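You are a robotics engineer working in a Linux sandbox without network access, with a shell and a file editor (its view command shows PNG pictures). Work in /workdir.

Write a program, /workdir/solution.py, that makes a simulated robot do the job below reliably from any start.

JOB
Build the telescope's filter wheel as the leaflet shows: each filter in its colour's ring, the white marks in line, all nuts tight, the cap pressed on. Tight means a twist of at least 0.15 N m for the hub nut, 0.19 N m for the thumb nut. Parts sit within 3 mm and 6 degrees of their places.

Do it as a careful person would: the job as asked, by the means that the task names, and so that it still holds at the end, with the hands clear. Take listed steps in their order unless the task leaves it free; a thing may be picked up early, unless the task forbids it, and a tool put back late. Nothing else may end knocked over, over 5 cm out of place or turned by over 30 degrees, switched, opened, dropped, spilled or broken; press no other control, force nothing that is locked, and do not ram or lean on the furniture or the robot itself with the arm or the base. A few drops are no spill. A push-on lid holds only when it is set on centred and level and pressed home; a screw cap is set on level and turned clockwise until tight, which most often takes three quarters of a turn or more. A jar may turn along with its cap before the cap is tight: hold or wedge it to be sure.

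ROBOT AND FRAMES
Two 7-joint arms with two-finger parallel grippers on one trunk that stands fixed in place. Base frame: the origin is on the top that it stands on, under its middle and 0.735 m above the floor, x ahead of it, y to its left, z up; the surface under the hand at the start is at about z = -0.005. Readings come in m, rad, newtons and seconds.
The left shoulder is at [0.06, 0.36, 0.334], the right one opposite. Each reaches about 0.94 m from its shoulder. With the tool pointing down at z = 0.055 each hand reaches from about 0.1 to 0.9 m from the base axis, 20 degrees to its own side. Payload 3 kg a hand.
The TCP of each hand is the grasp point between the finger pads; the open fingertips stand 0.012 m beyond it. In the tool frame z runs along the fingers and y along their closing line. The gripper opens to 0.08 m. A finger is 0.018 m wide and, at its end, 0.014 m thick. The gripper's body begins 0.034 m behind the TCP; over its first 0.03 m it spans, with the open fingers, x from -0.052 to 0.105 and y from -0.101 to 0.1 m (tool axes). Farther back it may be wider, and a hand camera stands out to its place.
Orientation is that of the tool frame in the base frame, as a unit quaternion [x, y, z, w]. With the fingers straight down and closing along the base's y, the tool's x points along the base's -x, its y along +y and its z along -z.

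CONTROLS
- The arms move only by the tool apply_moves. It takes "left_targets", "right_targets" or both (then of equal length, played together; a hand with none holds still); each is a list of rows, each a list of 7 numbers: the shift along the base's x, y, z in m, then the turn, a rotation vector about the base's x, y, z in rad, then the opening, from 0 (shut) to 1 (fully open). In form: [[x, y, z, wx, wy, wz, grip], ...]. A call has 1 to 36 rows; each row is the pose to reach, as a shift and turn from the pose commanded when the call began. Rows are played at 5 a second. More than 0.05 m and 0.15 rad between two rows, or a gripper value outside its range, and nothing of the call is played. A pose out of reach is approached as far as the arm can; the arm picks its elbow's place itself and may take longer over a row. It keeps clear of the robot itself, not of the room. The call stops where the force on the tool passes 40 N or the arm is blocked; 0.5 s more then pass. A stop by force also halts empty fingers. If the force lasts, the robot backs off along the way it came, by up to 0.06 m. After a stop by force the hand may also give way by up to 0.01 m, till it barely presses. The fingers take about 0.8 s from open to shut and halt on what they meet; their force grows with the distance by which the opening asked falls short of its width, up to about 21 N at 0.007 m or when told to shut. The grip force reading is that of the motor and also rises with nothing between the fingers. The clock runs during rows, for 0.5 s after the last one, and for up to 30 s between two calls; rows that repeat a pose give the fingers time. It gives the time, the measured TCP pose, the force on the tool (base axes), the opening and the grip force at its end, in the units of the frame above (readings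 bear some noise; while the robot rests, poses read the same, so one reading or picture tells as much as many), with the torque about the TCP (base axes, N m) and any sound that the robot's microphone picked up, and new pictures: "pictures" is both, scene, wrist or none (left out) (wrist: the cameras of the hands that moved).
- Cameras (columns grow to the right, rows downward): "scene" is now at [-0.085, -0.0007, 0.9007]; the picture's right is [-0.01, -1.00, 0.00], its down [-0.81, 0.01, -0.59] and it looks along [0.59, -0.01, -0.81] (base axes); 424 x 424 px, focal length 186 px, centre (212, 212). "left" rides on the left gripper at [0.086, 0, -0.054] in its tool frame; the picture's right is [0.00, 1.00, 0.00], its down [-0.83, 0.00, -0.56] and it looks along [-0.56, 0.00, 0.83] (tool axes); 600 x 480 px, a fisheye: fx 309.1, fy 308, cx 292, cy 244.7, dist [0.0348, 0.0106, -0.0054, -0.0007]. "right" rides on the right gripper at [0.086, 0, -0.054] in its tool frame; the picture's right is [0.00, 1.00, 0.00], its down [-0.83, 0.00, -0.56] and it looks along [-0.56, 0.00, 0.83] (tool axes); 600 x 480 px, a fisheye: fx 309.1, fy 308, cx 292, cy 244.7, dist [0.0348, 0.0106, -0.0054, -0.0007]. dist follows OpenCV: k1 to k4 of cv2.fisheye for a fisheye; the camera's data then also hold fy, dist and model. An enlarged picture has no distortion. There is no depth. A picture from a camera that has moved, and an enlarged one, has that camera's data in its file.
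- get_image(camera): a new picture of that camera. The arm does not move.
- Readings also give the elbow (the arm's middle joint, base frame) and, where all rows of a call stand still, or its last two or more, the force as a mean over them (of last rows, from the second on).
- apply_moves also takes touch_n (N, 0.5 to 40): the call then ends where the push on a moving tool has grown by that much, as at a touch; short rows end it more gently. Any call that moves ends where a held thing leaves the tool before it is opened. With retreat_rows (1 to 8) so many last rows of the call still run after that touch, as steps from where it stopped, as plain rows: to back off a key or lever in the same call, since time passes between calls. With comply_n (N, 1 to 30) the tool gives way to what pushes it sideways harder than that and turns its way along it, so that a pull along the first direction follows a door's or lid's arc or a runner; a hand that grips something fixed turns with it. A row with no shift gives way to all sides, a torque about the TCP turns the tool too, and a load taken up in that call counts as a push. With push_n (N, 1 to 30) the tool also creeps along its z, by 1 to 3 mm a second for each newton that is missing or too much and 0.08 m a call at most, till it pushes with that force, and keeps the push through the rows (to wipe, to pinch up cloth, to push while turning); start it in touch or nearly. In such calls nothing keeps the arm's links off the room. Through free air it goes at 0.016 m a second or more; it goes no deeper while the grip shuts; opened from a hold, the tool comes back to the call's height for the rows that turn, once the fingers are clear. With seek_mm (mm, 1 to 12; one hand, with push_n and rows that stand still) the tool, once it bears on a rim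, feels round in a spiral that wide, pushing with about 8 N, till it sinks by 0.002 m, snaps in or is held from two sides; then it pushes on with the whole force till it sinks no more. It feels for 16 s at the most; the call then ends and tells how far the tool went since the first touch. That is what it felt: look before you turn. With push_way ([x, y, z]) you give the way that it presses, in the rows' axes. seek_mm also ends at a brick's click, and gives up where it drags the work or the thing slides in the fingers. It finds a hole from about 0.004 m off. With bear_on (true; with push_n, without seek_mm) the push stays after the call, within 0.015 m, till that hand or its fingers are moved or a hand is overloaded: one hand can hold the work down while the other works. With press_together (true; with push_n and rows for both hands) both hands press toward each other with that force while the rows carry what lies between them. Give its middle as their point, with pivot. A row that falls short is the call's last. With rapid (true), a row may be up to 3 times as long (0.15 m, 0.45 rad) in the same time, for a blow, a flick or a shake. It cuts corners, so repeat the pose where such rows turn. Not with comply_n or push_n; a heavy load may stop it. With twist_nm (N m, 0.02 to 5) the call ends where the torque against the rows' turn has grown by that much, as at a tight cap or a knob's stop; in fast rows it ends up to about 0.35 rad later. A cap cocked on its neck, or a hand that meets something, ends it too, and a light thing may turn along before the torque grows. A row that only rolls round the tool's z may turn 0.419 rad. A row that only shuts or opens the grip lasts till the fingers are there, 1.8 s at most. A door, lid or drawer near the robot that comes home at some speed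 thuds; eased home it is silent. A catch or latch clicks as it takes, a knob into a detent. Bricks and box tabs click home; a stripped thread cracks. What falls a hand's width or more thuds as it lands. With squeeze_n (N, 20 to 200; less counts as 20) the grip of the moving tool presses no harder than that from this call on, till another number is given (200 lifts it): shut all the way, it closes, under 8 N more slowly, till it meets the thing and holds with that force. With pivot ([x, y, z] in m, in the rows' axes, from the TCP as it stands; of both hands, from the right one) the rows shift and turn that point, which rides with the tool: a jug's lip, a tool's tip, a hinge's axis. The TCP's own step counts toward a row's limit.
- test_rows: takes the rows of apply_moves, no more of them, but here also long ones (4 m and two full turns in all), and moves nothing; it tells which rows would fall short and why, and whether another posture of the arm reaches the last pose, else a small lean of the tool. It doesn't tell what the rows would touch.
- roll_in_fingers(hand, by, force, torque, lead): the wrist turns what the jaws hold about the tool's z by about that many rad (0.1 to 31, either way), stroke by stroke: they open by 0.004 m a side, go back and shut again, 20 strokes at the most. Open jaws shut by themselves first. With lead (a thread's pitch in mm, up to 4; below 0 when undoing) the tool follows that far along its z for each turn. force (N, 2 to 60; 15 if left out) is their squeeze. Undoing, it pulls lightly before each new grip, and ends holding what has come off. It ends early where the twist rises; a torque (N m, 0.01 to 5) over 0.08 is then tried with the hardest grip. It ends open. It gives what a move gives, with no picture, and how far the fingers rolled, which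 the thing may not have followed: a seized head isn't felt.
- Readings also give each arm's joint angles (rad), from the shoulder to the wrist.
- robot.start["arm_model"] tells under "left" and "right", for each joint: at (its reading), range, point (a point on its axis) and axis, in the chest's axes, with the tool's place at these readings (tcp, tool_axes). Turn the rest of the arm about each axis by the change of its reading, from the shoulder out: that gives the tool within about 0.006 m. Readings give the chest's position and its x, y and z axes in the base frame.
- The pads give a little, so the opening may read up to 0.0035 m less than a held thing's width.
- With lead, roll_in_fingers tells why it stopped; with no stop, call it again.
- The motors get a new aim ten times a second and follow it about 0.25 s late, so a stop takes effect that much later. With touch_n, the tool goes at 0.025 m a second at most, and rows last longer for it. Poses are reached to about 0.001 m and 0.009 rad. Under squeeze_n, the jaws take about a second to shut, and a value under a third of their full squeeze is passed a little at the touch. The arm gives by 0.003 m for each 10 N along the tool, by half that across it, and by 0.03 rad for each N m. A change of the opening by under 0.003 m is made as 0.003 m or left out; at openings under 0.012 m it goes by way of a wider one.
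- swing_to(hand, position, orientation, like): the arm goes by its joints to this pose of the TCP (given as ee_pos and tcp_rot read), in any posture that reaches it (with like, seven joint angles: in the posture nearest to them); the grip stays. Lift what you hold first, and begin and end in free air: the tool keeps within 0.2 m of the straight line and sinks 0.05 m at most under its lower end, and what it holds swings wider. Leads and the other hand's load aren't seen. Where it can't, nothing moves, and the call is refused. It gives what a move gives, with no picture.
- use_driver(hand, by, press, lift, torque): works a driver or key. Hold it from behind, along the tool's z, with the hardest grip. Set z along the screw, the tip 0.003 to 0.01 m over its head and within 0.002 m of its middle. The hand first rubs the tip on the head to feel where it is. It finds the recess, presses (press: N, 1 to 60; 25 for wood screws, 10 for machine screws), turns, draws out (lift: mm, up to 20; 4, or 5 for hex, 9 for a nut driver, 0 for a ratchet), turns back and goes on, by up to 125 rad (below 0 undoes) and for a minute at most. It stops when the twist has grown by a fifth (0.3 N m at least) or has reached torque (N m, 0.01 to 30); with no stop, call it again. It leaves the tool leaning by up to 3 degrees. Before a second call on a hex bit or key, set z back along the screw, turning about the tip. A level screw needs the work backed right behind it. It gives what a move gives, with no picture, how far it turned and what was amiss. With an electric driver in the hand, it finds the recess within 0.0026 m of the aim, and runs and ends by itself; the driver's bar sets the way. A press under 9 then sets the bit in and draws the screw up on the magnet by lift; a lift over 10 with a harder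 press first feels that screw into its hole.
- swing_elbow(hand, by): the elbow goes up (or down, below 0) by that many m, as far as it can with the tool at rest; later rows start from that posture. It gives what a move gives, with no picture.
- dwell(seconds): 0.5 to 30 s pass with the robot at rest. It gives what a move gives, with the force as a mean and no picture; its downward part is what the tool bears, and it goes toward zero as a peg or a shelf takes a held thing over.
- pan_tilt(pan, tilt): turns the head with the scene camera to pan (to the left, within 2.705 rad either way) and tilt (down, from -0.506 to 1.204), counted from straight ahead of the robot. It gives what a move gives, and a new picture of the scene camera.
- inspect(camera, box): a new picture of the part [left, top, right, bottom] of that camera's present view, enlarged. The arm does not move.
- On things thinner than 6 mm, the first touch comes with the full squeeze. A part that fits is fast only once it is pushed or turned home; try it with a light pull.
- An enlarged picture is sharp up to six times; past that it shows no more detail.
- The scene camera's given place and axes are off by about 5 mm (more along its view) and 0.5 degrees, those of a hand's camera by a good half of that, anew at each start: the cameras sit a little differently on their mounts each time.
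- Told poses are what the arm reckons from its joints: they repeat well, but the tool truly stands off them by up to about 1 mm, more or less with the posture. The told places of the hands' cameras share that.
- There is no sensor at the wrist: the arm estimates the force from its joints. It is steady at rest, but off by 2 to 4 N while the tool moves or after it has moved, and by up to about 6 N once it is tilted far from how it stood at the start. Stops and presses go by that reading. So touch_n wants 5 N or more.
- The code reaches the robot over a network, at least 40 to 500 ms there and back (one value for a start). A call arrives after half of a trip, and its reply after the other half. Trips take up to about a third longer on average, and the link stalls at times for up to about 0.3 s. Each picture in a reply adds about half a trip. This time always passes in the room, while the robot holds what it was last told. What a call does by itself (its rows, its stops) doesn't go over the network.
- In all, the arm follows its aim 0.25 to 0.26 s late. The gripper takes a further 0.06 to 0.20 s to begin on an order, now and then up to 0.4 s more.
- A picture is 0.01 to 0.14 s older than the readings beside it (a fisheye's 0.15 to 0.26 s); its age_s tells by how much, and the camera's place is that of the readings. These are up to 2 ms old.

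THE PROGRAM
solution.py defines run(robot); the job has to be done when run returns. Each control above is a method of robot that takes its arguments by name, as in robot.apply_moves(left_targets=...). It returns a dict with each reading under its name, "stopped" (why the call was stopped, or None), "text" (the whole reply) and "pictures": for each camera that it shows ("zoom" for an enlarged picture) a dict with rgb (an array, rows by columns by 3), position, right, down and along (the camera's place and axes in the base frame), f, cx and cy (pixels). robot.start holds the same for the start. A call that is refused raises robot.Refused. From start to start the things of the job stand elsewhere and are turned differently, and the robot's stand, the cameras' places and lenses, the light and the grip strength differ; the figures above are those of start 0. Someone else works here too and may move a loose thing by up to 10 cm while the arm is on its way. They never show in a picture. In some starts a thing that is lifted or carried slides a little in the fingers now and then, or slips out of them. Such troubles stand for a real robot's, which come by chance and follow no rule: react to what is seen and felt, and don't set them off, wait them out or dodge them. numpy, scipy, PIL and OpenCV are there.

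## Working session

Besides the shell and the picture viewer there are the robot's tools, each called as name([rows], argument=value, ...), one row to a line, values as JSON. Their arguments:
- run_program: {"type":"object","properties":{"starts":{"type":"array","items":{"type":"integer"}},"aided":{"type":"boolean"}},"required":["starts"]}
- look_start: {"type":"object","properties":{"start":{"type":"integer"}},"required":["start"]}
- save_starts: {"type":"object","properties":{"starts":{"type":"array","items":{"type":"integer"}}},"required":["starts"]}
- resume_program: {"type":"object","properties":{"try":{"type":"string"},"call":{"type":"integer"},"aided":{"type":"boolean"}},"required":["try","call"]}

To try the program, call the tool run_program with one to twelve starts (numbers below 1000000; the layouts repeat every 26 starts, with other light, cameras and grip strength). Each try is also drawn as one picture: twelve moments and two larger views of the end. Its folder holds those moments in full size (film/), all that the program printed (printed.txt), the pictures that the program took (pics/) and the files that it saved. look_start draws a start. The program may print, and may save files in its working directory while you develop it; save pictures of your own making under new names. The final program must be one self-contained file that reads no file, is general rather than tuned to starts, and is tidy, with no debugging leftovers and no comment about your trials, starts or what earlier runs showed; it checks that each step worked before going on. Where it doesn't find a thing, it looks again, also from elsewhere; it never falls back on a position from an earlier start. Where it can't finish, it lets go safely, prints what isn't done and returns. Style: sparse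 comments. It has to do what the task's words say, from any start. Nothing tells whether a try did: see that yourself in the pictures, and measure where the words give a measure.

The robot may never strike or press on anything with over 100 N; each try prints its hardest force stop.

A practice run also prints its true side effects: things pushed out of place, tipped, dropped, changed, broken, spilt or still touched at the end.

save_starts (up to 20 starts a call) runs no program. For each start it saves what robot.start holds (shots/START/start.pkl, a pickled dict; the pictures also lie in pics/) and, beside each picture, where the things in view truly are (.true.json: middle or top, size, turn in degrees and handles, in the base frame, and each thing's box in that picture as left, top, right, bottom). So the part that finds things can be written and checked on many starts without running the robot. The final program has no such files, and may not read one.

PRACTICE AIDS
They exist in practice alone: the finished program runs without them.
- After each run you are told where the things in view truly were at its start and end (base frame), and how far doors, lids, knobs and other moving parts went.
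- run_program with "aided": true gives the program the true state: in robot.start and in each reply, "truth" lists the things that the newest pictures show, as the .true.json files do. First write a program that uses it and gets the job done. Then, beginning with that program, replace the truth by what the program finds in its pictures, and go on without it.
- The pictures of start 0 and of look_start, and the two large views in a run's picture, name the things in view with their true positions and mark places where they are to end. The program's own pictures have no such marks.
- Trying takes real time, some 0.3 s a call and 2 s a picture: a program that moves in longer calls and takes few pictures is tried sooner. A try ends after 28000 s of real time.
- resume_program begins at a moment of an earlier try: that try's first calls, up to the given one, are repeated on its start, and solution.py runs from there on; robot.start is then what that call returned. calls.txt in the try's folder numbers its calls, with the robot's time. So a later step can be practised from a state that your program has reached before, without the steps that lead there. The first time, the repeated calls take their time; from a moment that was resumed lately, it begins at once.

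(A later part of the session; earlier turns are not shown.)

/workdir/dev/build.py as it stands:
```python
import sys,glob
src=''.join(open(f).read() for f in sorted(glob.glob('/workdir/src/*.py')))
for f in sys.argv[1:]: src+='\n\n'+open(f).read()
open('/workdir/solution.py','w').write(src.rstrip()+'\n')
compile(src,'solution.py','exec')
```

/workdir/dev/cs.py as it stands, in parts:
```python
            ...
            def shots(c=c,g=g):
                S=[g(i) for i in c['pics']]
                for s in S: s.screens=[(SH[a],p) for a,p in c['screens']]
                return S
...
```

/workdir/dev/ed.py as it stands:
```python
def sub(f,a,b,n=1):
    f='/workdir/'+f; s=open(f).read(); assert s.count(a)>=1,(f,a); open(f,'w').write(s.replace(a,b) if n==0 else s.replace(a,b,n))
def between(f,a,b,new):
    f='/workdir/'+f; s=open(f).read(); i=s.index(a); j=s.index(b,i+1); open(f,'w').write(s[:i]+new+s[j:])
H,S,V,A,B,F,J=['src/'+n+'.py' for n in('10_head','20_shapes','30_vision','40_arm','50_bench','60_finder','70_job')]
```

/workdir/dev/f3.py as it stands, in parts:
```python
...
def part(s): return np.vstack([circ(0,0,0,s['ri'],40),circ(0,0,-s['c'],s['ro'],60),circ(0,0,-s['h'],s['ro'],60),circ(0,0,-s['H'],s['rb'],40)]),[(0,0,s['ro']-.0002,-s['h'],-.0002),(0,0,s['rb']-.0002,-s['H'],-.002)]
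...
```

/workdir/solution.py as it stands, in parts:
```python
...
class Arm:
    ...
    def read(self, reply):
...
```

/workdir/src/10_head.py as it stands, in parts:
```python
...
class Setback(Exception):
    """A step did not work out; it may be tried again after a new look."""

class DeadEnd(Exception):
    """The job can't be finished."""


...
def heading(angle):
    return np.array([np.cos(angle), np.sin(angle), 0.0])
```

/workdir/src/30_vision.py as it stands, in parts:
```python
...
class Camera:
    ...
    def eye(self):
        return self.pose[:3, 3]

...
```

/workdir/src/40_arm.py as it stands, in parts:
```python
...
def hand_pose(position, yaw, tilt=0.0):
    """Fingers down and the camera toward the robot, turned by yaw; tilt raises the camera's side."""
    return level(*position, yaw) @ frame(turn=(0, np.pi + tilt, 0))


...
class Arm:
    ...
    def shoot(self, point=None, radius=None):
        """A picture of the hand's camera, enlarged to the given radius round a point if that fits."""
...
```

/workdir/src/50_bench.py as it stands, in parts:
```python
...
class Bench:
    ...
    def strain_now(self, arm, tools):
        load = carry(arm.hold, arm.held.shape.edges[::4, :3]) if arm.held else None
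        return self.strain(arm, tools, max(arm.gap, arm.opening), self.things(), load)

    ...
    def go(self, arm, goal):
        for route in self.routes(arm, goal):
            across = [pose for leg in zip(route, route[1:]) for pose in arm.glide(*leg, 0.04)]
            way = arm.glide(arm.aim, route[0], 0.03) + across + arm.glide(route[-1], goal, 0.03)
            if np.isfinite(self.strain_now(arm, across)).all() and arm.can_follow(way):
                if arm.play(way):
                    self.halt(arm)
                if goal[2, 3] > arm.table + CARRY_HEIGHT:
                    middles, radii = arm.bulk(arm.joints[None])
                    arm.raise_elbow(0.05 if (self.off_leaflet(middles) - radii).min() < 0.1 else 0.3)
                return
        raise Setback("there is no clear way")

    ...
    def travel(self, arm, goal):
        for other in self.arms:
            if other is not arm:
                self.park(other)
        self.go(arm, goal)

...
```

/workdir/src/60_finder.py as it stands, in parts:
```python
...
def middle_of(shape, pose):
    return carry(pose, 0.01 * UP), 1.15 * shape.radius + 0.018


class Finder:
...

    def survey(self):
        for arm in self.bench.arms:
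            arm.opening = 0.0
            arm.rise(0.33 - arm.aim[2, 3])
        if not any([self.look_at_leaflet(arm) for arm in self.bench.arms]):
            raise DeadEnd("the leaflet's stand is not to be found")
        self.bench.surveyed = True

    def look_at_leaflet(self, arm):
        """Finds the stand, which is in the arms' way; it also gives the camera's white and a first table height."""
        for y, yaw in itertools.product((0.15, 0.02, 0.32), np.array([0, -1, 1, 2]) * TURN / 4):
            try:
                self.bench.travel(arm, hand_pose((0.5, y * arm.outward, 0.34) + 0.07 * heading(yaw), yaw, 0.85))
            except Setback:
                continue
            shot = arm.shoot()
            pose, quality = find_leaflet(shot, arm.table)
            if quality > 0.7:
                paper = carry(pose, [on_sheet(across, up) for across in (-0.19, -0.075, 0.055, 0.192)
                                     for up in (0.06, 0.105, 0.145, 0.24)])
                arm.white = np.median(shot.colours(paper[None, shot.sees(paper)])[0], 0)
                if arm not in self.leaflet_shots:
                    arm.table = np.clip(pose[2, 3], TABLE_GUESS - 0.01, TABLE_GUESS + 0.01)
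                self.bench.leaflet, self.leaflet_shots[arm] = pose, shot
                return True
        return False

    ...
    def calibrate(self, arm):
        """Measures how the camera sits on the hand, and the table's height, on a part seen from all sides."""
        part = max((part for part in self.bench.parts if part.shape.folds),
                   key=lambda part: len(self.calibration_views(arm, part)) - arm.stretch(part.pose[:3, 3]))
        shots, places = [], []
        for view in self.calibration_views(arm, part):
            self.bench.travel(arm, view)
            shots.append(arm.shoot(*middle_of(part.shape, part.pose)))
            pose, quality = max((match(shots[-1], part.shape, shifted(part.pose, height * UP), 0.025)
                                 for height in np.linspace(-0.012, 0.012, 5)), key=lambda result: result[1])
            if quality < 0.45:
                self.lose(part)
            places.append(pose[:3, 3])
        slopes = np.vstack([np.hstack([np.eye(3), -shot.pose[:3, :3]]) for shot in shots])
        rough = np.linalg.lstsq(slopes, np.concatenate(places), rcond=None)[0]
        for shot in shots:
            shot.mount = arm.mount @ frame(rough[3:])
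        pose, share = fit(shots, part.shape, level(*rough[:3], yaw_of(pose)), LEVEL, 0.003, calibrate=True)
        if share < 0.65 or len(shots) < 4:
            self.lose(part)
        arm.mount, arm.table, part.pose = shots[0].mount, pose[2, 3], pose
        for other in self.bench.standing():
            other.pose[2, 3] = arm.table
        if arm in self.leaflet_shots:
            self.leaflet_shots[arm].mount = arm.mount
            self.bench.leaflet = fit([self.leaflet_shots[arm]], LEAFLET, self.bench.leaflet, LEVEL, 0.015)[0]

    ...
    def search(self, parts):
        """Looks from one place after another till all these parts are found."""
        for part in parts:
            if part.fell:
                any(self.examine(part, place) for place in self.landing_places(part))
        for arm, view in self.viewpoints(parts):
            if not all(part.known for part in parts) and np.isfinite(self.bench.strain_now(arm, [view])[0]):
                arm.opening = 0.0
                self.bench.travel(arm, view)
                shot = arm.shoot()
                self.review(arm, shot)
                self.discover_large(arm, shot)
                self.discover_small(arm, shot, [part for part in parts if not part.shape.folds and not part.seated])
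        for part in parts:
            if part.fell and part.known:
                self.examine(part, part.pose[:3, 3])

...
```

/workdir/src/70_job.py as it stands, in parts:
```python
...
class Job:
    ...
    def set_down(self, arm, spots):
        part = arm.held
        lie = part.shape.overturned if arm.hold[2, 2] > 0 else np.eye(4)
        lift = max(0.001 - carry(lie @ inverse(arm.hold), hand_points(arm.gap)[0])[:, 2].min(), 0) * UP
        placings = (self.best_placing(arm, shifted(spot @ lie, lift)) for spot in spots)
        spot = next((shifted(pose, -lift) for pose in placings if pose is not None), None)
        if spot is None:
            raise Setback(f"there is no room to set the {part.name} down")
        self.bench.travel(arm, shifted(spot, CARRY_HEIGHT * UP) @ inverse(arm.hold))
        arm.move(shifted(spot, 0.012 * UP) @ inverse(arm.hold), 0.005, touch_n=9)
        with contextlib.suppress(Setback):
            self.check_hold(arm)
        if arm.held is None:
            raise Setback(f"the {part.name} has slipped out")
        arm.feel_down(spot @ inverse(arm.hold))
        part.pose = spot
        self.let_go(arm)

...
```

```bash
cd /workdir && cat src/20_shapes.py src/30_vision.py
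```

```text
# ---------------------------------------------------------------- shapes of the parts

class Shape:
    """What a kind of part looks like, and where it is gripped.

    edges: samples (point, tangent). solids: upright cylinders (x, y, radius, foot, top) that hide
    what is behind them; hull adds those that only take up room. paint: (points, colour) pairs.
    folds: how often its outline repeats in a turn, 0 if it is round. width: that of its handle.
    tips: how far the fingertips stay over its foot. underside: edges that show only from below.
    """

    def __init__(self, edges, solids=(), hull=(), paint=(), folds=0, width=0.0, tips=0.0, underside=()):
        self.edges, self.all_edges = np.vstack(edges), np.vstack([*edges, *underside])
        self.solids, self.hull = list(solids), [*solids, *hull]
        self.paint, self.folds, self.width, self.tips = paint, folds, width, tips
        self.radius, self.height = norm(self.edges[:, :2]).max(), self.edges[:, 2].max()
        self.middle, self.overturned = self.height / 2 * UP, frame(self.height * UP, (np.pi, 0, 0))


def off_parts(points, things):
    """How far points are from (shape, pose) pairs; height counts fivefold, being better known."""
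    room = np.ones(np.shape(points)[:-1])
    for shape, pose in things:
        local = carry(inverse(pose), points)
        for x, y, radius, _, top in shape.hull:
            aside = np.hypot(local[..., 0] - x, local[..., 1] - y) - radius
            beyond = np.maximum(local[..., 2] - top, -0.005 - local[..., 2])
            room = np.minimum(room, np.maximum(aside, 5 * beyond))
    return room


def circle(radius, z, count, centre=(0, 0), arc=(0, TURN)):
    angle = arc[0] + (np.arange(count) + 0.5) / count * (arc[1] - arc[0])
    cos, sin, zero = np.cos(angle), np.sin(angle), np.zeros(count)
    return np.stack([centre[0] + radius * cos, centre[1] + radius * sin, zero + z, -sin, cos, zero], 1)


def line(start, end, count):
    start, end = np.array(start, float), np.array(end, float)
    points = np.linspace(start, end, count + 2)[1:-1]
    return np.hstack([points, np.tile(unit(end - start), (count, 1))])


def white_mark(half_width, base, tip, z):
    corners = [(-half_width, base, z), (half_width, base, z), (0, tip, z)]
    return [line(corners[i - 1], corners[i], 12) for i in range(3)]


def eared_outline(z):
    body, ear = 0.078, 0.011
    half = np.arccos((body - ear) / STUD_X)
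    edges = []
    for side in (0, np.pi):
        stud = STUD_X * heading(side)
        edges += [circle(body, z, 30, arc=(side + half, side + np.pi - half)),
                  circle(ear, z, 10, stud, (side - half, side + half))]
        edges += [line(body * heading(a) + z * UP, stud + ear * heading(a) + z * UP, 14)
                  for a in (side - half, side + half)]
    return edges


def ears(foot, top):
    return [(k * STUD_X, 0, 0.078 - 0.067 * abs(k), foot, top) for k in (-1, -0.85, -0.6, -0.3, 0.3, 0.6, 0.85, 1)]


def nut_shape(height, ridges=0):
    foot = height - 0.0086
    knurl = [line(point, point + 0.008 * UP, 3) for point in circle(0.0128, foot, ridges)[:, :3]]
    return Shape([circle(0.003, height, 30), circle(0.0128, height - 0.00055, 60), circle(0.0128, foot, 60), *knurl],
                 [(0, 0, 0.013, foot, height)], width=0.026, tips=height - 0.009,
                 underside=[circle(0.003, 0, 20), circle(0.0068, 0, 30)])


def on_sheet(across, up):
    return np.array([-0.5 * up, across, 0.007 + 0.866 * up])


STUD_X = 0.092
STUDS = [(STUD_X, 0), (-STUD_X, 0)]
TUBE = (0, 0.05)
INDEX_PIN = 0.026 * heading(-TURN / 6)
COLOURS = ("blue", "purple", "black", "red", "yellow", "green")
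RINGS = [0.05 * heading(TURN * (k + 0.5) / 6) for k in range(6)]
SPINDLE_TOP, STUD_TOP, HUB_TOP, PLATE_TOP, TUBE_TOP = 0.046, 0.0485, 0.021, 0.0145, 0.0326
WHEEL_SEAT, COVER_SEAT, CAP_SEAT = 0.014, 0.0207, 0.0208

HOUSING = Shape(
    [circle(0.0308, 0.01385, 80), circle(0.0739, 0.0198, 80), circle(0.078, 0.0198, 60),
     circle(0.01335, 0.011, 30, TUBE), circle(0.002, SPINDLE_TOP, 10),
     *(circle(0.002, STUD_TOP, 10, stud) for stud in STUDS),
     *(circle(0.007, 0.032, 14, stud) for stud in STUDS),
     *white_mark(0.0087, -0.0818, -0.0942, 0.0186), *eared_outline(0.011)],
    [(0, 0, 0.078, 0, 0.011), (0, 0, 0.004, 0, 0.033), (0, 0, 0.003, 0, SPINDLE_TOP),
     *((*stud, 0.007, 0, 0.032) for stud in STUDS), *((*stud, 0.003, 0, STUD_TOP) for stud in STUDS)],
    hull=[(0, 0, 0.078, 0, 0.02), (*INDEX_PIN[:2], 0.004, 0, 0.0245), *ears(0, 0.011),
          *((x, -0.089, 0.015, 0, 0.0186) for x in (-0.008, 0.008))],
    paint=[(circle(0.052, 0.011, 40), "black")], folds=2, width=0.008, tips=0.022)
WHEEL = Shape(
    [circle(0.0715, 0.006, 90), circle(0.0042, HUB_TOP, 20), circle(0.00367, 0.006, 20, INDEX_PIN),
     *(circle(0.0197, 0.006, 40, ring) for ring in RINGS)],
    [(0, 0, 0.0715, 0, 0.006), (0, 0, 0.013, 0, HUB_TOP)],
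    paint=[(circle(0.0177, 0.006, 24, ring), colour) for ring, colour in zip(RINGS, COLOURS)],
    folds=6, width=0.026, tips=0.008)
COVER = Shape(
    [*eared_outline(PLATE_TOP), *white_mark(0.0089, -0.0617, -0.0744, PLATE_TOP),
     *(circle(0.00333, PLATE_TOP, 16, stud) for stud in STUDS), circle(0.019, 0.0335, 30),
     circle(0.0155, TUBE_TOP, 36, TUBE), circle(0.01315, TUBE_TOP, 36, TUBE)],
    [(0, 0, 0.078, 0, PLATE_TOP), (0, 0, 0.019, 0, 0.0343), (*TUBE, 0.0158, 0, TUBE_TOP),
     *ears(PLATE_TOP - 0.003, PLATE_TOP)],
    paint=[(circle(0.058, PLATE_TOP, 40), "red")], folds=2, width=0.041, tips=0.017)
FILTER = Shape([circle(0.0118, 0.016, 50), circle(0.0159, 0.0155, 60), circle(0.0159, 0.0064, 60)],
               [(0, 0, 0.016, 0.0064, 0.016), (0, 0, 0.014, 0, 0.016)], width=0.032, tips=0.008,
               underside=[circle(0.0119, 0, 50), circle(0.0138, 0, 50)])
CAP = Shape([circle(0.0176, 0.014, 30), circle(0.01845, 0.0132, 70), circle(0.01845, 0.0005, 70)],
            [(0, 0, 0.01845, 0.0005, 0.014)], width=0.037, tips=0.002, underside=[circle(0.0162, 0, 60)])
HUB_NUT, THUMB_NUT = nut_shape(0.011), nut_shape(0.013)
KNURLED = {nut: nut_shape(nut.height, 30) for nut in (HUB_NUT, THUMB_NUT)}

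SHEET_HALF, SHEET_LENGTH, STAND_DEPTH = 0.21, 0.297, 0.195
SHEET_CORNERS = [on_sheet(side * SHEET_HALF, top * SHEET_LENGTH) for side, top in ((-1, 0), (1, 0), (1, 1), (-1, 1))]
LEAFLET = Shape([line(SHEET_CORNERS[k - 1], SHEET_CORNERS[k], 40) for k in range(4)])


# ---------------------------------------------------------------- pictures

def tint_of(hue, saturation):
    return saturation * np.exp(1j * np.radians(hue))


TINTS = {"blue": tint_of(221, 0.58), "purple": tint_of(270, 0.45), "black": tint_of(0, 0.03),
         "red": tint_of(1, 0.62), "yellow": tint_of(46, 0.7), "green": tint_of(135, 0.52)}


def behind_cylinders(points, eye, solids, margin):
    hidden = np.zeros(len(points), bool)
    rays = eye - points
    for x, y, radius, foot, top in solids:
        enter, leave = np.sort(([[foot - min(margin, 0)], [top + margin]] - points[:, 2]) / (rays[:, 2] + 1e-9), 0)
        enter = np.maximum(enter, 0)
        to_axis = (x, y) - points[:, :2]
        nearest = np.clip((to_axis * rays[:, :2]).sum(1) / (norm(rays[:, :2]) ** 2 + 1e-12), enter, leave)
        hidden |= (leave > 0) & (norm(rays[:, :2] * nearest[:, None] - to_axis) < radius + margin)
    return hidden


def behind_box(points, eye, low, high):
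    rays = points - eye + 1e-12
    first, second = (np.array(low) - eye) / rays, (np.array(high) - eye) / rays
    enter, leave = np.minimum(first, second).max(-1), np.maximum(first, second).min(-1)
    return (enter < leave) & (enter < 1) & (leave > 0)


class Camera:
    """A hand camera where it stands: told pose, measured error of the mount, lens, and the hand."""

    def __init__(self, lens, told, mount, tool, gap):
        self.lens, self.told, self.mount, self.tool, self.gap = lens, told, mount, tool, gap
        self.screens, self.white = [], np.ones(3)

    @property
    def pose(self):
        return self.told @ self.mount

    @property
    def eye(self):
        return self.pose[:3, 3]

    def project(self, points):
        x, y, z = np.moveaxis(carry(inverse(self.pose), points), -1, 0)
        lens = self.lens
        if lens.get("model") == "fisheye":
            off_axis = np.hypot(x, y) + 1e-12
            angle = np.minimum(np.arctan2(off_axis, z), 1.4)
            scale = angle * np.polyval([*lens["dist"][::-1], 1], angle ** 2) / off_axis
        else:
            scale = 1 / np.maximum(z, 1e-4)
        return np.stack([lens["cx"] - 0.5 + lens["f"] * scale * x,
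                         lens["cy"] - 0.5 + lens.get("fy", lens["f"]) * scale * y], -1)

    def sees(self, points):
        """Which points lie in the picture, and neither behind the hand nor behind a screen."""
        pixels = self.project(points)
        size = np.array(self.lens["rgb"].shape[1::-1])
        seen = ((pixels > 3) & (pixels < size - 4)).all(-1)
        seen &= unit(points - self.eye) @ self.pose[:3, 2] > np.cos(1.04)
        to_tool = inverse(self.tool)
        local, eye = carry(to_tool, points), carry(to_tool, self.eye)
        seen &= ~behind_box(local, eye, (-0.03, -0.11, -0.1), (0.026, 0.11, -0.032))
        for side in (-1, 1):
            inner = self.gap / 2 + 0.0005
            for thick, front in ((0.018, 0.013), (0.03, -0.008)):
                seen &= ~behind_box(local, eye, (-0.012, side * inner, -0.04),
                                    (0.012, side * (inner + thick), front))
        for shape, pose in self.screens:
            back = inverse(pose)
            seen &= ~behind_cylinders(carry(back, points), carry(back, self.eye), shape.solids, 0.0015)
        return seen


class Shot(Camera):
    def __init__(self, picture, mount, tool, gap):
        told = frame(picture["position"])
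        told[:3, :3] = np.stack([picture["right"], picture["down"], picture["along"]], 1)
        super().__init__(picture, told, mount, tool, gap)
        self.image = cv2.GaussianBlur(np.asarray(picture["rgb"], np.float32), (0, 0), 0.8)

    def colours(self, points):
        """The picture at a grid of points (rows by columns by 3)."""
        pixels = self.project(points).astype(np.float32)
        return cv2.remap(self.image, pixels, None, cv2.INTER_LINEAR, borderMode=cv2.BORDER_REPLICATE)

    def tints(self, points):
        hsv = cv2.cvtColor(self.colours(points) / np.float32(self.white), cv2.COLOR_RGB2HSV)
        return tint_of(hsv[..., 0], hsv[..., 1])

    def likeness(self, grid, colour):
        seen = self.sees(grid.reshape(-1, 3)).reshape(grid.shape[:2])
        return seen * np.exp(-(abs(self.tints(grid) - TINTS[colour]) / 0.3) ** 2)

    def facing_edges(self, shape, pose):
        eye = carry(inverse(pose), self.eye)
        edges = shape.edges if eye[2] > 0 else shape.all_edges
        edges = edges[~behind_cylinders(edges[:, :3], eye, shape.solids, -0.0006)]
        return np.hstack([carry(pose, edges[:, :3]), edges[:, 3:] @ pose[:3, :3].T])

    def visible_edges(self, shape, pose):
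        edges = self.facing_edges(shape, pose)
        return edges[self.sees(edges[:, :3])]

    def edge_map(self, grid):
        """The strength and direction of the picture's edges, redrawn on a level grid."""
        view = 22 * np.sqrt(self.colours(grid) + 12)
        seen = self.sees(grid.reshape(-1, 3)).reshape(grid.shape[:2])
        along_x, along_y = (cv2.Sobel(view, cv2.CV_32F, *order) / 4 for order in ((0, 1), (1, 0)))
        field = np.dstack([(along_x ** 2 - along_y ** 2).sum(2), (2 * along_x * along_y).sum(2)])
        field *= (seen / ((along_x ** 2 + along_y ** 2).sum(2) + 25 ** 2))[..., None]
        return cv2.GaussianBlur(field, (0, 0), 0.8)

    def stencil(self, shape, pose, centre, half, step):
        """What a shape would give in an edge map round centre."""
        edges = self.facing_edges(shape, pose)
        rays = edges[:, :3] - self.eye
        cells = np.rint((self.eye + rays * (centre[2] - self.eye[2]) / rays[:, 2:] - centre)[:, :2] / step)
        inside = (np.abs(cells) <= half).all(1)
        x, y, _ = unit(edges[:, 3:] - rays * edges[:, 5:] / rays[:, 2:])[inside].T
        stencil = np.zeros((2 * half + 1, 2 * half + 1, 2), np.float32)
        np.add.at(stencil, tuple(cells[inside].astype(int).T + half), np.stack([y * y - x * x, -2 * x * y], 1))
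        return stencil


def edge_offsets(shot, shape, pose, reach):
    """For each visible edge sample: how far across the line of sight the picture has that edge."""
    edges = shot.visible_edges(shape, pose)
    points, tangents = edges[:, :3], edges[:, 3:]
    pixel = norm(pose[:3, 3] - shot.eye) / shot.lens["f"]
    if not len(points):
        return points, points, np.zeros(0), np.zeros(0), pixel
    across = unit(np.cross(points - shot.eye, tangents))
    step = max(reach / 10, 0.5 * pixel)
    ticks = np.arange(-12, 13)
    grid = points[:, None] + across[:, None] * (ticks * step)[:, None]
    profile = sum(shot.colours(grid + k * pixel * tangents[:, None]) for k in (-3, -1, 1, 3)) / 4
    profile = 22 * np.sqrt(profile + 12)
    slope = norm(profile[:, 2:] - profile[:, :-2]) * max(1.0, pixel / step)
    before, middle, after = slope[:, :-2], slope[:, 1:-1], slope[:, 2:]
    peaks = middle * (middle >= before) * (middle > after)
    best = np.arange(len(points)), np.argmax(np.sqrt(peaks) * np.exp(-0.5 * (ticks[2:-2] / 8) ** 2), 1)
    between = 0.5 * (before - after)[best] / ((before - 2 * middle + after)[best] - 1e-6)
    offsets = (best[1] - 10 + np.clip(between, -0.5, 0.5)) * step
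    return points, across, offsets, np.clip((peaks[best] - 4) / 12, 0, 1), pixel


RESTING = (0.02, 0.02, 0.0001, 1e-5, 1e-5, 0.2)
LEVEL = (0.02, 0.02, 0.005, 0.001, 0.001, 0.2)
NEARBY = (0.003, 0.003, 0.0003, 0.05, 0.05, 0.05)
LOOSE = (0.01, 0.01, 0.01, 0.1, 0.1, 0.1)


def fit(shots, shape, pose, spread, reach, calibrate=False):
    """The pose at which the shape's edges meet those in the shots, and the share that do.

    spread is the trust in the given pose (shift, then turn). With calibrate, the error of the
    shots' common mount is fitted too.
    """
    prior = np.r_[spread, [0.003] * 3, [0.006] * 3, [0.0002] * (3 * len(shots))]
    prior[6:12] *= 1 if calibrate else 1e-6
    prior[12:] *= 1 if len(shots) > 1 else 1e-6
    total = np.zeros(len(prior))
    start, mount, share = pose, shots[0].mount, 0.0
    for window in np.geomspace(reach, 0.0005, 7):
        slopes, misses, weights, scales = [], [], [], []
        for k, shot in enumerate(shots):
            own = slice(12 + 3 * k, 15 + 3 * k)
            points, across, offsets, weight, pixel = edge_offsets(shot, shape, shifted(pose, total[own]), window)
            slope = np.zeros((len(points), len(prior)))
            slope[:, :3] = slope[:, own] = across
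            slope[:, 3:6] = np.cross(points - pose[:3, 3], across)
            slope[:, 6:9] = -across @ shot.pose[:3, :3]
            slope[:, 9:12] = -np.cross(points - shot.eye, across) @ shot.pose[:3, :3]
            slopes.append(slope)
            misses.append(offsets)
            weights.append(weight)
            scales.append(np.full(len(points), max(window / 4, 0.7 * pixel)))
        slope, miss, weight, scale = (np.concatenate(x) for x in (slopes, misses, weights, scales))
        if len(miss) < 20:
            return pose, 0.0
        change = np.zeros(len(prior))
        for _ in range(6):
            rest = (miss - slope @ change) / scale
            trust = weight / (1 + rest ** 2) / (2 * scale) ** 2
            change = np.linalg.solve(slope.T @ (slope * trust[:, None]) + np.diag(prior ** -2),
                                     slope.T @ (trust * miss) - total / prior ** 2)
        total += change
        pose = nudged(start, total[:3], total[3:6])
        share = np.mean((np.abs(rest) < 2) & (weight > 0.1))
        if calibrate:
            for shot in shots:
                shot.mount = mount @ frame(total[6:9], total[9:12])
    return pose, share


def sweep(shots, shape, poses, span, step, colour=None):
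    """Yields the poses, shifted level within span, at which the edges match; the best first, with its score."""
    centre = carry(poses[0], shape.middle) - shape.middle + np.median(shape.edges[:, 2]) * UP
    half = int((shape.radius + 0.012) / step)
    steps = np.arange(-round(span / step) - half, round(span / step) + half + 1) * step
    shifts = np.stack(np.meshgrid(steps, steps, [0.0], indexing="ij"), -1)[:, :, 0]
    maps = [shot.edge_map(centre + shifts) for shot in shots]
    scores = np.dstack([sum(cv2.matchTemplate(edge_map, shot.stencil(shape, pose, centre, half, step), cv2.TM_CCORR)
                            for shot, edge_map in zip(shots, maps)) for pose in poses])
    if colour:
        likeness = cv2.GaussianBlur(sum(shot.likeness(centre + shifts, colour) for shot in shots), (0, 0), 0.008 / step)
        scores += 0.4 * len(shape.edges) * likeness[half:-half, half:-half, None]
    shifts, axes = shifts[half:-half, half:-half], np.array(poses)[:, :3, 2]
    while scores.max() > 0:
        row, column, best = np.unravel_index(scores.argmax(), scores.shape)
        found = shifted(poses[best], shifts[row, column])
        count = sum(max(len(shot.visible_edges(shape, found)), 0.3 * len(shape.edges)) for shot in shots)
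        yield found, scores[row, column, best] / count
        near = norm(shifts - shifts[row, column]) < 1.5 * shape.radius
        scores[near] *= axes @ axes[best] < 0.9


def match(shot, shape, pose, span=0.012):
    """The pose of a level part near the given one, and how well it shows there (0 to 1)."""
    poses = spun(pose, np.linspace(-0.16, 0.16, 11) if shape.folds else [0])
    pose, score = next(sweep([shot], shape, poses, span, 0.0013 if shape.folds else 0.0007), (pose, 0.0))
    pose, share = fit([shot], shape, pose, LEVEL if shape.folds else RESTING, 0.002)
    return pose, (score + share) / 2


def alike_poses(shape, pose):
    return spun(pose, np.arange(shape.folds) * TURN / shape.folds)


def attitudes(shape):
    """The ways in which a part may lie after a fall, as poses round its middle."""
    leans = (0, 0.15, 0.3) if shape.folds else np.linspace(0, np.pi, 13)
    yaws = np.arange(0, TURN / shape.folds, 0.087) if shape.folds else [0]
    return [pose for lean in leans for way in np.linspace(0, TURN, round(1 + 24 * np.sin(lean)), endpoint=False)
            for pose in spun(frame(turn=lean * heading(way)) @ frame(-shape.middle), yaws)]


def distinct(shape, guesses, apart, alike=-1.0):
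    """The guesses without those that lie near an earlier one and have a like axis."""
    kept = []
    for pose, score in guesses:
        middle, axis = carry(pose, shape.middle), pose[:3, 2]
        if all(norm(middle - place) > apart or axis @ other < alike for place, other in kept):
            kept.append((middle, axis))
            yield pose, score


def match_fallen(shots, shape, colour, place, span):
    """Poses of a part that may lie anyhow and on other things, with their quality; the best first."""
    def showing(pose):
        return np.mean([shot.sees(shot.facing_edges(shape, pose)[:, :3]).mean() for shot in shots])

    def sunk(pose):
        waist = carry(pose, shape.middle) + circle(0.9 * shape.radius, 0, 12)[:, :3]
        return np.mean(off_parts(waist, shots[0].screens) < 0) > 0.6

    step, ways, looks = 0.003 if shape.folds else 0.0013, attitudes(shape), KNURLED.get(shape, shape)
    guesses = [guess for height in shape.height / 2 + np.arange(0, 0.055, 0.004) for guess in
               itertools.islice(sweep(shots, looks, shifted(ways, place + height * UP), span, step, colour), 30)]
    guesses = [guess for guess in guesses if not sunk(guess[0])]
    guesses.sort(key=lambda guess: -guess[1] * showing(guess[0]))
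    variants = alike_poses(shape, np.eye(4)) if shape.folds else [np.eye(4), shape.overturned]
    found = []
    for rough, _ in itertools.islice(distinct(shape, guesses, 0.006, 0.9), 20 if shape.folds else 80):
        for variant in variants:
            pose, share = fit(shots, shape, rough @ variant, LOOSE, 0.004)
            if share > 0.4 and not sunk(pose):
                _, score = next(sweep(shots, looks, [pose], 0, step / 2), (pose, 0.0))
                # The upright cap's edges are among those of the overturned one, so the latter gets a lead.
                lead = 0.05 * (shape is CAP and pose[2, 2] < 0)
                found.append((pose, min(showing(pose) / 0.65, 1) * (score + 2 * share) / 3 + lead))
    return sorted(found, key=lambda guess: -guess[1])


def colour_at(shot, points):
    points = points[shot.sees(points)]
    if not len(points):
        return None
    tints = shot.tints(points[None])[0]
    tint = tints[abs(tints) >= np.percentile(abs(tints), 35)].mean()
    return min(TINTS, key=lambda name: abs(tint - TINTS[name]))


def colour_of(shot, shape, pose):
    """The colour of a small round part, from the near side of its wall and the face that shows."""
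    _, _, radius, foot, top = shape.solids[0]
    x, y, z = carry(inverse(pose), shot.eye)
    near, far = (top, foot) if z > 0 else (foot, top)
    wall = circle(radius, (far + 2 * near) / 3, 20, arc=np.arctan2(y, x) + np.array([-1, 1]))
    points = carry(pose, np.vstack([wall, circle(radius - 0.002, near, 24)])[:, :3])
    # The lower half of a nut mirrors what it lies on.
    return colour_at(shot, points[points[:, 2].argsort()[-22:]] if shape in KNURLED else points)


def paint_share(shot, shape, pose):
    return np.mean([colour_at(shot, carry(pose, spots[:, :3])) == colour for spots, colour in shape.paint])


def find_leaflet(shot, table):
    """The pose of a leaflet that faces the hand, and how well its pattern of drawings and its outline show."""
    marks = [(y, up, -1.0) for y in (-0.134, 0, 0.134) for up in (0.045, 0.135, 0.215)]
    marks += [(y, up, 1.0) for y in (-0.19, -0.067, 0.06, 0.192) for up in (0.06, 0.105, 0.145, 0.24)]
    marks += [(y, up, -0.5) for y in (-0.232, 0.232) for up in (0.02, 0.08, 0.14)]
    marks += [(y, up, tone) for y in (-0.065, 0.065, 0.19) for up, tone in ((-0.02, -0.5), (0.02, 1.0))]
    points, tones = np.array([on_sheet(y, up) for y, up, _ in marks]), np.array(marks)[:, 2]
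    facing = yaw_of(shot.tool) + np.pi
    places = carry(level(*shot.eye[:2], table, facing),
                   list(itertools.product(np.arange(-0.42, 0.14, 0.012), np.arange(-0.5, 0.5, 0.012), [0])))
    guesses = []
    for yaw in facing + np.arange(-0.78, 0.8, 0.06):
        grid = places[:, None] + carry(level(0, 0, 0, yaw), points)
        seen = shot.sees(grid.reshape(-1, 3)).reshape(grid.shape[:2])
        light, tone = (seen * (x - (seen * x).sum(1, keepdims=True) / (seen.sum(1, keepdims=True) + 1e-9))
                       for x in (np.log(shot.colours(grid).min(2) + 40), tones))
        scores = (light * tone).sum(1) / (norm(light) + 0.3) / norm(tones)
        guesses.append((scores.max(), level(*places[scores.argmax()], yaw)))
    score, rough = max(guesses, key=lambda guess: guess[0])
    pose, share = fit([shot], LEAFLET, rough, LEVEL, 0.02)
    return pose, (score + share) / 2
```

```bash
cd /workdir/dev && cat > e5.py <<'EOF'
from ed import *
sub(H,'''class DeadEnd(Exception):''','''class NoWay(Setback):
    """An arm has no clear way to a pose, and has not set out."""


class DeadEnd(Exception):''')
sub(B,'raise Setback("there is no clear way")','raise NoWay("there is no clear way")')
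sub(F,'''    def survey(self):''','''    def visit(self, arm, view):
        """Takes the shut hand to a viewpoint; tells whether there was room for that."""
        with contextlib.suppress(NoWay):
            if np.isfinite(self.bench.strain_now(arm, [view])[0]):
                arm.opening = 0.0
                self.bench.travel(arm, view)
                return True
        return False

    def survey(self):''')
sub(F,'''            try:
                self.bench.travel(arm, hand_pose((0.5, y * arm.outward, 0.34) + 0.07 * heading(yaw), yaw, 0.85))
            except Setback:
                continue
''','''            if not self.visit(arm, hand_pose((0.5, y * arm.outward, 0.34) + 0.07 * heading(yaw), yaw, 0.85)):
                continue
''')
sub(F,'''            self.bench.travel(arm, view)
            shots.append(arm.shoot(*middle_of(part.shape, part.pose)))
''','''            if not self.visit(arm, view):
                continue
            shots.append(arm.shoot(*middle_of(part.shape, part.pose)))
''')
sub(F,'''        slopes = np.vstack([np.hstack([np.eye(3), -shot''','''        if len(shots) < 4:
            raise Setback(f"there is no room to look at the {part.name} from all sides")
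        slopes = np.vstack([np.hstack([np.eye(3), -shot''')
sub(F,'if share < 0.65 or len(shots) < 4:','if share < 0.65:')
sub(F,'''            if not all(part.known for part in parts) and np.isfinite(self.bench.strain_now(arm, [view])[0]):
                arm.opening = 0.0
                self.bench.travel(arm, view)
''','''            if not all(part.known for part in parts) and self.visit(arm, view):
''')
sub(F,'''            with contextlib.suppress(Setback):
                arm.opening = 0.0
                bench.travel(arm, view)
''','''            if self.visit(arm, view):
''')
sub(B,'< 0.1 else 0.3)','< 0.1 else 0.5)')
EOF
python3 e5.py && cd .. && python3 dev/build.py dev/dbg.py && cat dev/lib.py | head -20 && cd dev && time OMP_NUM_THREADS=1 python3 mock2.py $(seq 0 80)
```

```text
import glob,sys,json,pickle
sys.path.insert(0,'/workdir/dev')
for _f in sorted(glob.glob('/workdir/src/*.py')): exec(compile(open(_f).read(),_f,'exec'))
from mont import mont
from truth import truth
np.set_printoptions(suppress=True,linewidth=170,precision=4)
def loadpic(f):
    p=json.load(open(f[:-4]+'.json')); p['rgb']=cv2.imread(f)[...,::-1].copy()
    for k in('position','right','down','along'): p[k]=np.array(p[k])
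    return p
def qpose(p,q): return frame(p,Rotation.from_quat(q).as_rotvec())
def overlay(shot,items,text=''):
    im=np.ascontiguousarray(shot.lens['rgb'][...,::-1]).copy()
    for (shape,pose),col in zip(items,[(0,255,0),(255,0,255),(255,255,0),(0,128,255)]*9):
        for u in shot.project(shot.visible_edges(shape,pose)[:,:3]): cv2.circle(im,(int(u[0]*16),int(u[1]*16)),20,col,-1,cv2.LINE_AA,4)
    cv2.putText(im,text,(4,22),0,.7,(255,255,0),2)
    return im
def show(p): return '[%.2f %.2f %.2f] yaw %.2f lean %.2f'%(*(p[:3,3]*1e3),np.degrees(yaw_of(p)),np.degrees(lean_of(p)))
def startshots(s):
    d=pickle.load(open(f'/workdir/shots/{s}/start.pkl','rb'))
19 19 11s NEAR(play<take 8 z58 q3 -0.0)
20 20 9s NEAR(swing swing_to<raise_elbow 8 z116 q3 -0.5)
23 23 10s NEAR(play<visit 8 z142 q3 -1.0) NEAR(play<visit 10 z153 q3 -1.4)
44 17 7s LIMIT(visit<calibrate j5)
46 19 10s NEAR(play<take 6 z58 q3 -0.0) NEAR(play<take 10 z62 q3 -0.0)
47 20 8s NEAR(swing swing_to<raise_elbow 7 z116 q3 -0.5)
73 19 11s NEAR(play<take 4 z58 q3 -0.0) NEAR(play<take 8 z62 q3 -0.0)
74 20 8s LIMIT(visit<calibrate j6) LIMIT(visit<calibrate j6)
[('LIMIT', 3), ('NEAR', 9), ('cal6', 5), ('cal7', 156), ('cal8', 1), ('calls', 17210), ('cpu', 570), ('exams', 608), ('rows', 172680), ('swings', 2025), ('views3', 608)]
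real	5m10.779s
user	10m9.210s
sys	0m1.044s
```

```bash
cd /workdir && awk 'length>120{print FILENAME": "FNR}' src/*.py; python3 dev/build.py dev/dbg.py; python3 -c "import ast;ast.parse(open('solution.py').read())"
```

```text
(no output)
```

run_program(starts=[416,357,358,361,366,377,363,381])

```text
start 416: the program ran to its end; ended at 1279 s after 727 calls; force stops 1, the hardest at 41 N; side effects: none; picture: runs/052_start416/film.png
truly, at the start (base frame, m): wheel housing middle [0.662, 0.051, 0.018], turned 87.0 degrees; filter wheel middle [0.551, -0.148, 0.005], turned 89.0 degrees; filter cell middle [0.429, -0.247, 0.002], turned -55.0 degrees; filter cell middle [0.792, 0.14, 0.002], turned 37.0 degrees; filter cell middle [0.696, -0.37, 0.002], turned -121.0 degrees; filter cell middle [0.885, -0.138, 0.002], turned 166.0 degrees; filter cell middle [0.799, -0.102, 0.002], turned -109.0 degrees; filter cell middle [0.498, -0.305, 0.002], turned -118.0 degrees; wheel cover middle [0.629, 0.345, 0.011], turned 51.0 degrees; hub nut middle [0.673, -0.087, 0.0], turned 166.0 degrees; thumb nut middle [0.845, -0.03, 0.001], turned 107.0 degrees; thumb nut middle [0.798, 0.012, 0.001], turned -56.0 degrees; dust cap middle [0.522, 0.125, 0.001], turned -158.0 degrees; leaflet middle [0.347, 0.174, 0.127], turned 88.0 degrees
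truly, at the end (base frame, m): wheel housing middle [0.663, 0.05, 0.018], turned 87.0 degrees; wheel cover middle [0.652, 0.051, 0.032], turned 87.0 degrees; thumb nut middle [0.647, -0.041, 0.036], turned 59.0 degrees; thumb nut middle [0.656, 0.143, 0.036], turned -62.0 degrees; dust cap middle [0.602, 0.054, 0.043], turned -145.0 degrees; leaflet middle [0.347, 0.174, 0.127], turned 88.0 degrees
The filter wheel is built.
real 2199 s, cpu 44, 159 pictures

start 357: the program ran to its end; ended at 1589 s after 812 calls; force stops 0; side effects: none; picture: runs/052_start357/film.png
truly, at the start (base frame, m): wheel housing middle [0.725, 0.07, 0.018], turned 98.0 degrees; filter wheel middle [0.694, -0.208, 0.004], turned 120.0 degrees; filter cell middle [0.562, -0.029, 0.002], turned 2.0 degrees; filter cell middle [0.832, -0.337, 0.002], turned -4.0 degrees; filter cell middle [0.762, -0.343, 0.002], turned 156.0 degrees; filter cell middle [0.874, -0.069, 0.002], turned -122.0 degrees; filter cell middle [0.566, 0.049, 0.002], turned 155.0 degrees; filter cell middle [0.572, -0.357, 0.002], turned -128.0 degrees; wheel cover middle [0.63, 0.347, 0.011], turned 66.0 degrees; hub nut middle [0.523, -0.147, -0.001], turned -1.0 degrees; thumb nut middle [0.775, 0.376, 0.0], turned -96.0 degrees; thumb nut middle [0.87, 0.165, 0.0], turned -127.0 degrees; dust cap middle [0.854, 0.318, 0.001], turned -162.0 degrees; leaflet middle [0.372, -0.033, 0.126], turned 89.0 degrees
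truly, at the end (base frame, m): wheel housing middle [0.691, 0.065, 0.018], turned 79.0 degrees; filter wheel middle [0.681, 0.067, 0.018], turned 78.0 degrees; filter cell middle [0.632, 0.078, 0.016], turned -10.0 degrees; wheel cover middle [0.681, 0.067, 0.031], turned 79.0 degrees; thumb nut middle [0.698, 0.158, 0.035], turned -152.0 degrees; thumb nut middle [0.663, -0.023, 0.036], turned -157.0 degrees; dust cap middle [0.631, 0.077, 0.042], turned -158.0 degrees
Trying again: the nut's height could not be felt.
Trying again: the hub nut is not where it was.
Trying again: the cover is not where it was.
The filter wheel is built.
real 2559 s, cpu 47, 167 pictures

start 358: the program ran to its end; ended at 1430 s after 717 calls; force stops 0; side effects: none; picture: runs/052_start358/film.png
truly, at the start (base frame, m): wheel housing middle [0.639, 0.072, 0.015], turned 87.0 degrees; filter wheel middle [0.658, -0.151, 0.001], turned 171.0 degrees; filter cell middle [0.668, -0.362, -0.001], turned 142.0 degrees; filter cell middle [0.832, -0.244, -0.001], turned -70.0 degrees; filter cell middle [0.349, -0.152, -0.001], turned 62.0 degrees; filter cell middle [0.847, -0.049, -0.001], turned -97.0 degrees; filter cell middle [0.634, -0.278, -0.001], turned -1.0 degrees; filter cell middle [0.409, -0.252, -0.001], turned -177.0 degrees; wheel cover middle [0.715, 0.353, 0.008], turned -73.0 degrees; hub nut middle [0.493, 0.081, -0.004], turned 72.0 degrees; thumb nut middle [0.822, 0.023, -0.003], turned 141.0 degrees; thumb nut middle [0.852, 0.126, -0.003], turned -110.0 degrees; dust cap middle [0.488, 0.224, -0.002], turned -76.0 degrees; leaflet middle [0.3, 0.138, 0.124], turned 81.0 degrees
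truly, at the end (base frame, m): wheel housing middle [0.639, 0.073, 0.015], turned 88.0 degrees; filter cell middle [0.578, 0.075, 0.013], turned 141.0 degrees; wheel cover middle [0.628, 0.074, 0.028], turned 88.0 degrees; thumb nut middle [0.625, -0.018, 0.033], turned 146.0 degrees; thumb nut middle [0.63, 0.166, 0.033], turned -118.0 degrees; dust cap middle [0.578, 0.075, 0.04], turned -78.0 degrees
The filter wheel is built.
real 2286 s, cpu 42, 150 pictures

start 361: the program ran to its end; ended at 1676 s after 778 calls; force stops 0; side effects: none; picture: runs/052_start361/film.png
truly, at the start (base frame, m): wheel housing middle [0.797, 0.07, 0.017], turned -3.0 degrees; filter wheel middle [0.605, -0.154, 0.003], turned 119.0 degrees; filter cell middle [0.451, -0.147, 0.001], turned -151.0 degrees; filter cell middle [0.526, -0.292, 0.001], turned -47.0 degrees; filter cell middle [0.575, 0.006, 0.001], turned -172.0 degrees; filter cell middle [0.811, -0.322, 0.001], turned -53.0 degrees; filter cell middle [0.62, 0.068, 0.001], turned -85.0 degrees; filter cell middle [0.672, -0.303, 0.001], turned -171.0 degrees; wheel cover middle [0.641, 0.339, 0.01], turned 7.0 degrees; hub nut middle [0.745, -0.071, -0.002], turned 174.0 degrees; thumb nut middle [0.633, 0.125, -0.001], turned 44.0 degrees; thumb nut middle [0.841, 0.352, -0.001], turned 139.0 degrees; dust cap middle [0.494, 0.095, 0.0], turned 167.0 degrees; leaflet middle [0.281, 0.109, 0.125], turned 99.0 degrees
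truly, at the end (base frame, m): wheel housing middle [0.75, 0.109, 0.017], turned 28.0 degrees; filter cell middle [0.721, 0.162, 0.015], turned 163.0 degrees; wheel cover middle [0.744, 0.118, 0.03], turned 28.0 degrees; thumb nut middle [0.826, 0.162, 0.035], turned 24.0 degrees; thumb nut middle [0.664, 0.075, 0.035], turned 119.0 degrees; dust cap middle [0.72, 0.163, 0.042], turned 165.0 degrees
Trying again: the blue filter is not in the fingers.
The filter wheel is built.
real 2719 s, cpu 130, 163 pictures

start 366: the program ran to its end; ended at 1369 s after 674 calls; force stops 0; side effects: none; picture: runs/052_start366/film.png
truly, at the start (base frame, m): wheel housing middle [0.603, -0.074, 0.014], turned 77.0 degrees; filter wheel middle [0.547, -0.282, 0.001], turned 2.0 degrees; filter cell middle [0.432, -0.047, -0.002], turned -91.0 degrees; filter cell middle [0.764, -0.301, -0.002], turned -122.0 degrees; filter cell middle [0.633, -0.464, -0.002], turned -9.0 degrees; filter cell middle [0.384, -0.36, -0.002], turned 171.0 degrees; filter cell middle [0.772, -0.068, -0.002], turned 0.0 degrees; filter cell middle [0.417, -0.234, -0.002], turned 17.0 degrees; wheel cover middle [0.646, 0.194, 0.007], turned -2.0 degrees; hub nut middle [0.407, 0.008, -0.004], turned 114.0 degrees; thumb nut middle [0.752, -0.148, -0.003], turned 86.0 degrees; thumb nut middle [0.764, -0.002, -0.003], turned 82.0 degrees; dust cap middle [0.482, 0.096, -0.003], turned -4.0 degrees
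truly, at the end (base frame, m): wheel housing middle [0.602, -0.075, 0.014], turned 76.0 degrees; filter wheel middle [0.592, -0.072, 0.015], turned 77.0 degrees; filter cell middle [0.543, -0.061, 0.012], turned -89.0 degrees; wheel cover middle [0.592, -0.072, 0.028], turned 77.0 degrees; thumb nut middle [0.613, 0.017, 0.032], turned 69.0 degrees; thumb nut middle [0.57, -0.161, 0.032], turned 65.0 degrees; dust cap middle [0.544, -0.061, 0.039], turned 15.0 degrees
The filter wheel is built.
real 2208 s, cpu 39, 145 pictures

start 377: the program ran to its end; ended at 1431 s after 710 calls; force stops 0; side effects: none; picture: runs/052_start377/film.png
truly, at the start (base frame, m): wheel housing middle [0.582, -0.037, 0.017], turned 89.0 degrees; filter wheel middle [0.591, -0.275, 0.003], turned 12.0 degrees; filter cell middle [0.528, -0.45, 0.001], turned -99.0 degrees; filter cell middle [0.712, -0.018, 0.001], turned 74.0 degrees; filter cell middle [0.872, -0.187, 0.001], turned -79.0 degrees; filter cell middle [0.461, -0.288, 0.001], turned 164.0 degrees; filter cell middle [0.805, -0.343, 0.001], turned 158.0 degrees; filter cell middle [0.713, -0.083, 0.001], turned -124.0 degrees; wheel cover middle [0.492, 0.312, 0.01], turned 160.0 degrees; hub nut middle [0.711, -0.17, -0.002], turned -166.0 degrees; thumb nut middle [0.454, 0.005, -0.001], turned 143.0 degrees; thumb nut middle [0.493, 0.13, -0.001], turned 165.0 degrees; dust cap middle [0.424, -0.132, 0.0], turned 45.0 degrees; leaflet middle [0.238, -0.069, 0.125], turned 98.0 degrees
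truly, at the end (base frame, m): wheel housing middle [0.582, -0.036, 0.017], turned 89.0 degrees; wheel cover middle [0.571, -0.036, 0.03], turned 89.0 degrees; thumb nut middle [0.569, -0.128, 0.035], turned 122.0 degrees; thumb nut middle [0.573, 0.056, 0.035], turned 142.0 degrees; dust cap middle [0.521, -0.035, 0.042], turned 44.0 degrees
The filter wheel is built.
real 2470 s, cpu 42, 152 pictures

start 363: the program ran to its end; ended at 1426 s after 762 calls; force stops 0; side effects: none; picture: runs/052_start363/film.png
truly, at the start (base frame, m): wheel housing middle [0.634, 0.189, 0.019], turned -168.0 degrees; filter wheel middle [0.552, -0.063, 0.005], turned 6.0 degrees; filter cell middle [0.402, -0.183, 0.003], turned 130.0 degrees; filter cell middle [0.842, -0.182, 0.003], turned -41.0 degrees; filter cell middle [0.59, -0.267, 0.003], turned 103.0 degrees; filter cell middle [0.5, -0.238, 0.003], turned -121.0 degrees; filter cell middle [0.81, 0.078, 0.003], turned -19.0 degrees; filter cell middle [0.439, 0.022, 0.003], turned -16.0 degrees; wheel cover middle [0.675, 0.478, 0.012], turned 89.0 degrees; hub nut middle [0.552, -0.197, 0.0], turned 0.0 degrees; thumb nut middle [0.809, 0.18, 0.001], turned -158.0 degrees; thumb nut middle [0.902, 0.372, 0.001], turned -95.0 degrees; dust cap middle [0.439, 0.219, 0.002], turned -27.0 degrees; leaflet middle [0.294, 0.071, 0.127], turned 90.0 degrees
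truly, at the end (base frame, m): wheel housing middle [0.634, 0.19, 0.019], turned -168.0 degrees; wheel cover middle [0.637, 0.179, 0.032], turned -167.0 degrees; thumb nut middle [0.547, 0.159, 0.037], turned -174.0 degrees; thumb nut middle [0.726, 0.199, 0.037], turned -99.0 degrees; dust cap middle [0.648, 0.13, 0.044], turned -14.0 degrees
Trying again: the black filter is not in the fingers.
The filter wheel is built.
real 2365 s, cpu 126, 164 pictures

start 381: the program ran to its end; ended at 1333 s after 704 calls; force stops 0; side effects: none; picture: runs/052_start381/film.png
truly, at the start (base frame, m): wheel housing middle [0.621, 0.169, 0.021], turned 92.0 degrees; filter wheel middle [0.608, -0.057, 0.007], turned 19.0 degrees; filter cell middle [0.471, 0.105, 0.005], turned -9.0 degrees; filter cell middle [0.791, 0.29, 0.005], turned -133.0 degrees; filter cell middle [0.383, -0.188, 0.005], turned 52.0 degrees; filter cell middle [0.841, 0.036, 0.005], turned -94.0 degrees; filter cell middle [0.775, 0.039, 0.005], turned 11.0 degrees; filter cell middle [0.443, 0.008, 0.005], turned 105.0 degrees; wheel cover middle [0.531, 0.465, 0.014], turned 159.0 degrees; hub nut middle [0.546, -0.19, 0.002], turned -127.0 degrees; thumb nut middle [0.726, 0.433, 0.003], turned -86.0 degrees; thumb nut middle [0.427, 0.217, 0.003], turned -129.0 degrees; dust cap middle [0.435, 0.279, 0.004], turned 88.0 degrees; leaflet middle [0.279, 0.207, 0.129], turned 92.0 degrees
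truly, at the end (base frame, m): wheel housing middle [0.62, 0.172, 0.021], turned 92.0 degrees; filter cell middle [0.56, 0.171, 0.019], turned -9.0 degrees; wheel cover middle [0.61, 0.172, 0.034], turned 91.0 degrees; thumb nut middle [0.612, 0.079, 0.039], turned -99.0 degrees; thumb nut middle [0.606, 0.263, 0.039], turned -145.0 degrees; dust cap middle [0.56, 0.17, 0.045], turned 89.0 degrees; leaflet middle [0.279, 0.207, 0.129], turned 92.0 degrees
The filter wheel is built.
real 2259 s, cpu 43, 150 pictures
```

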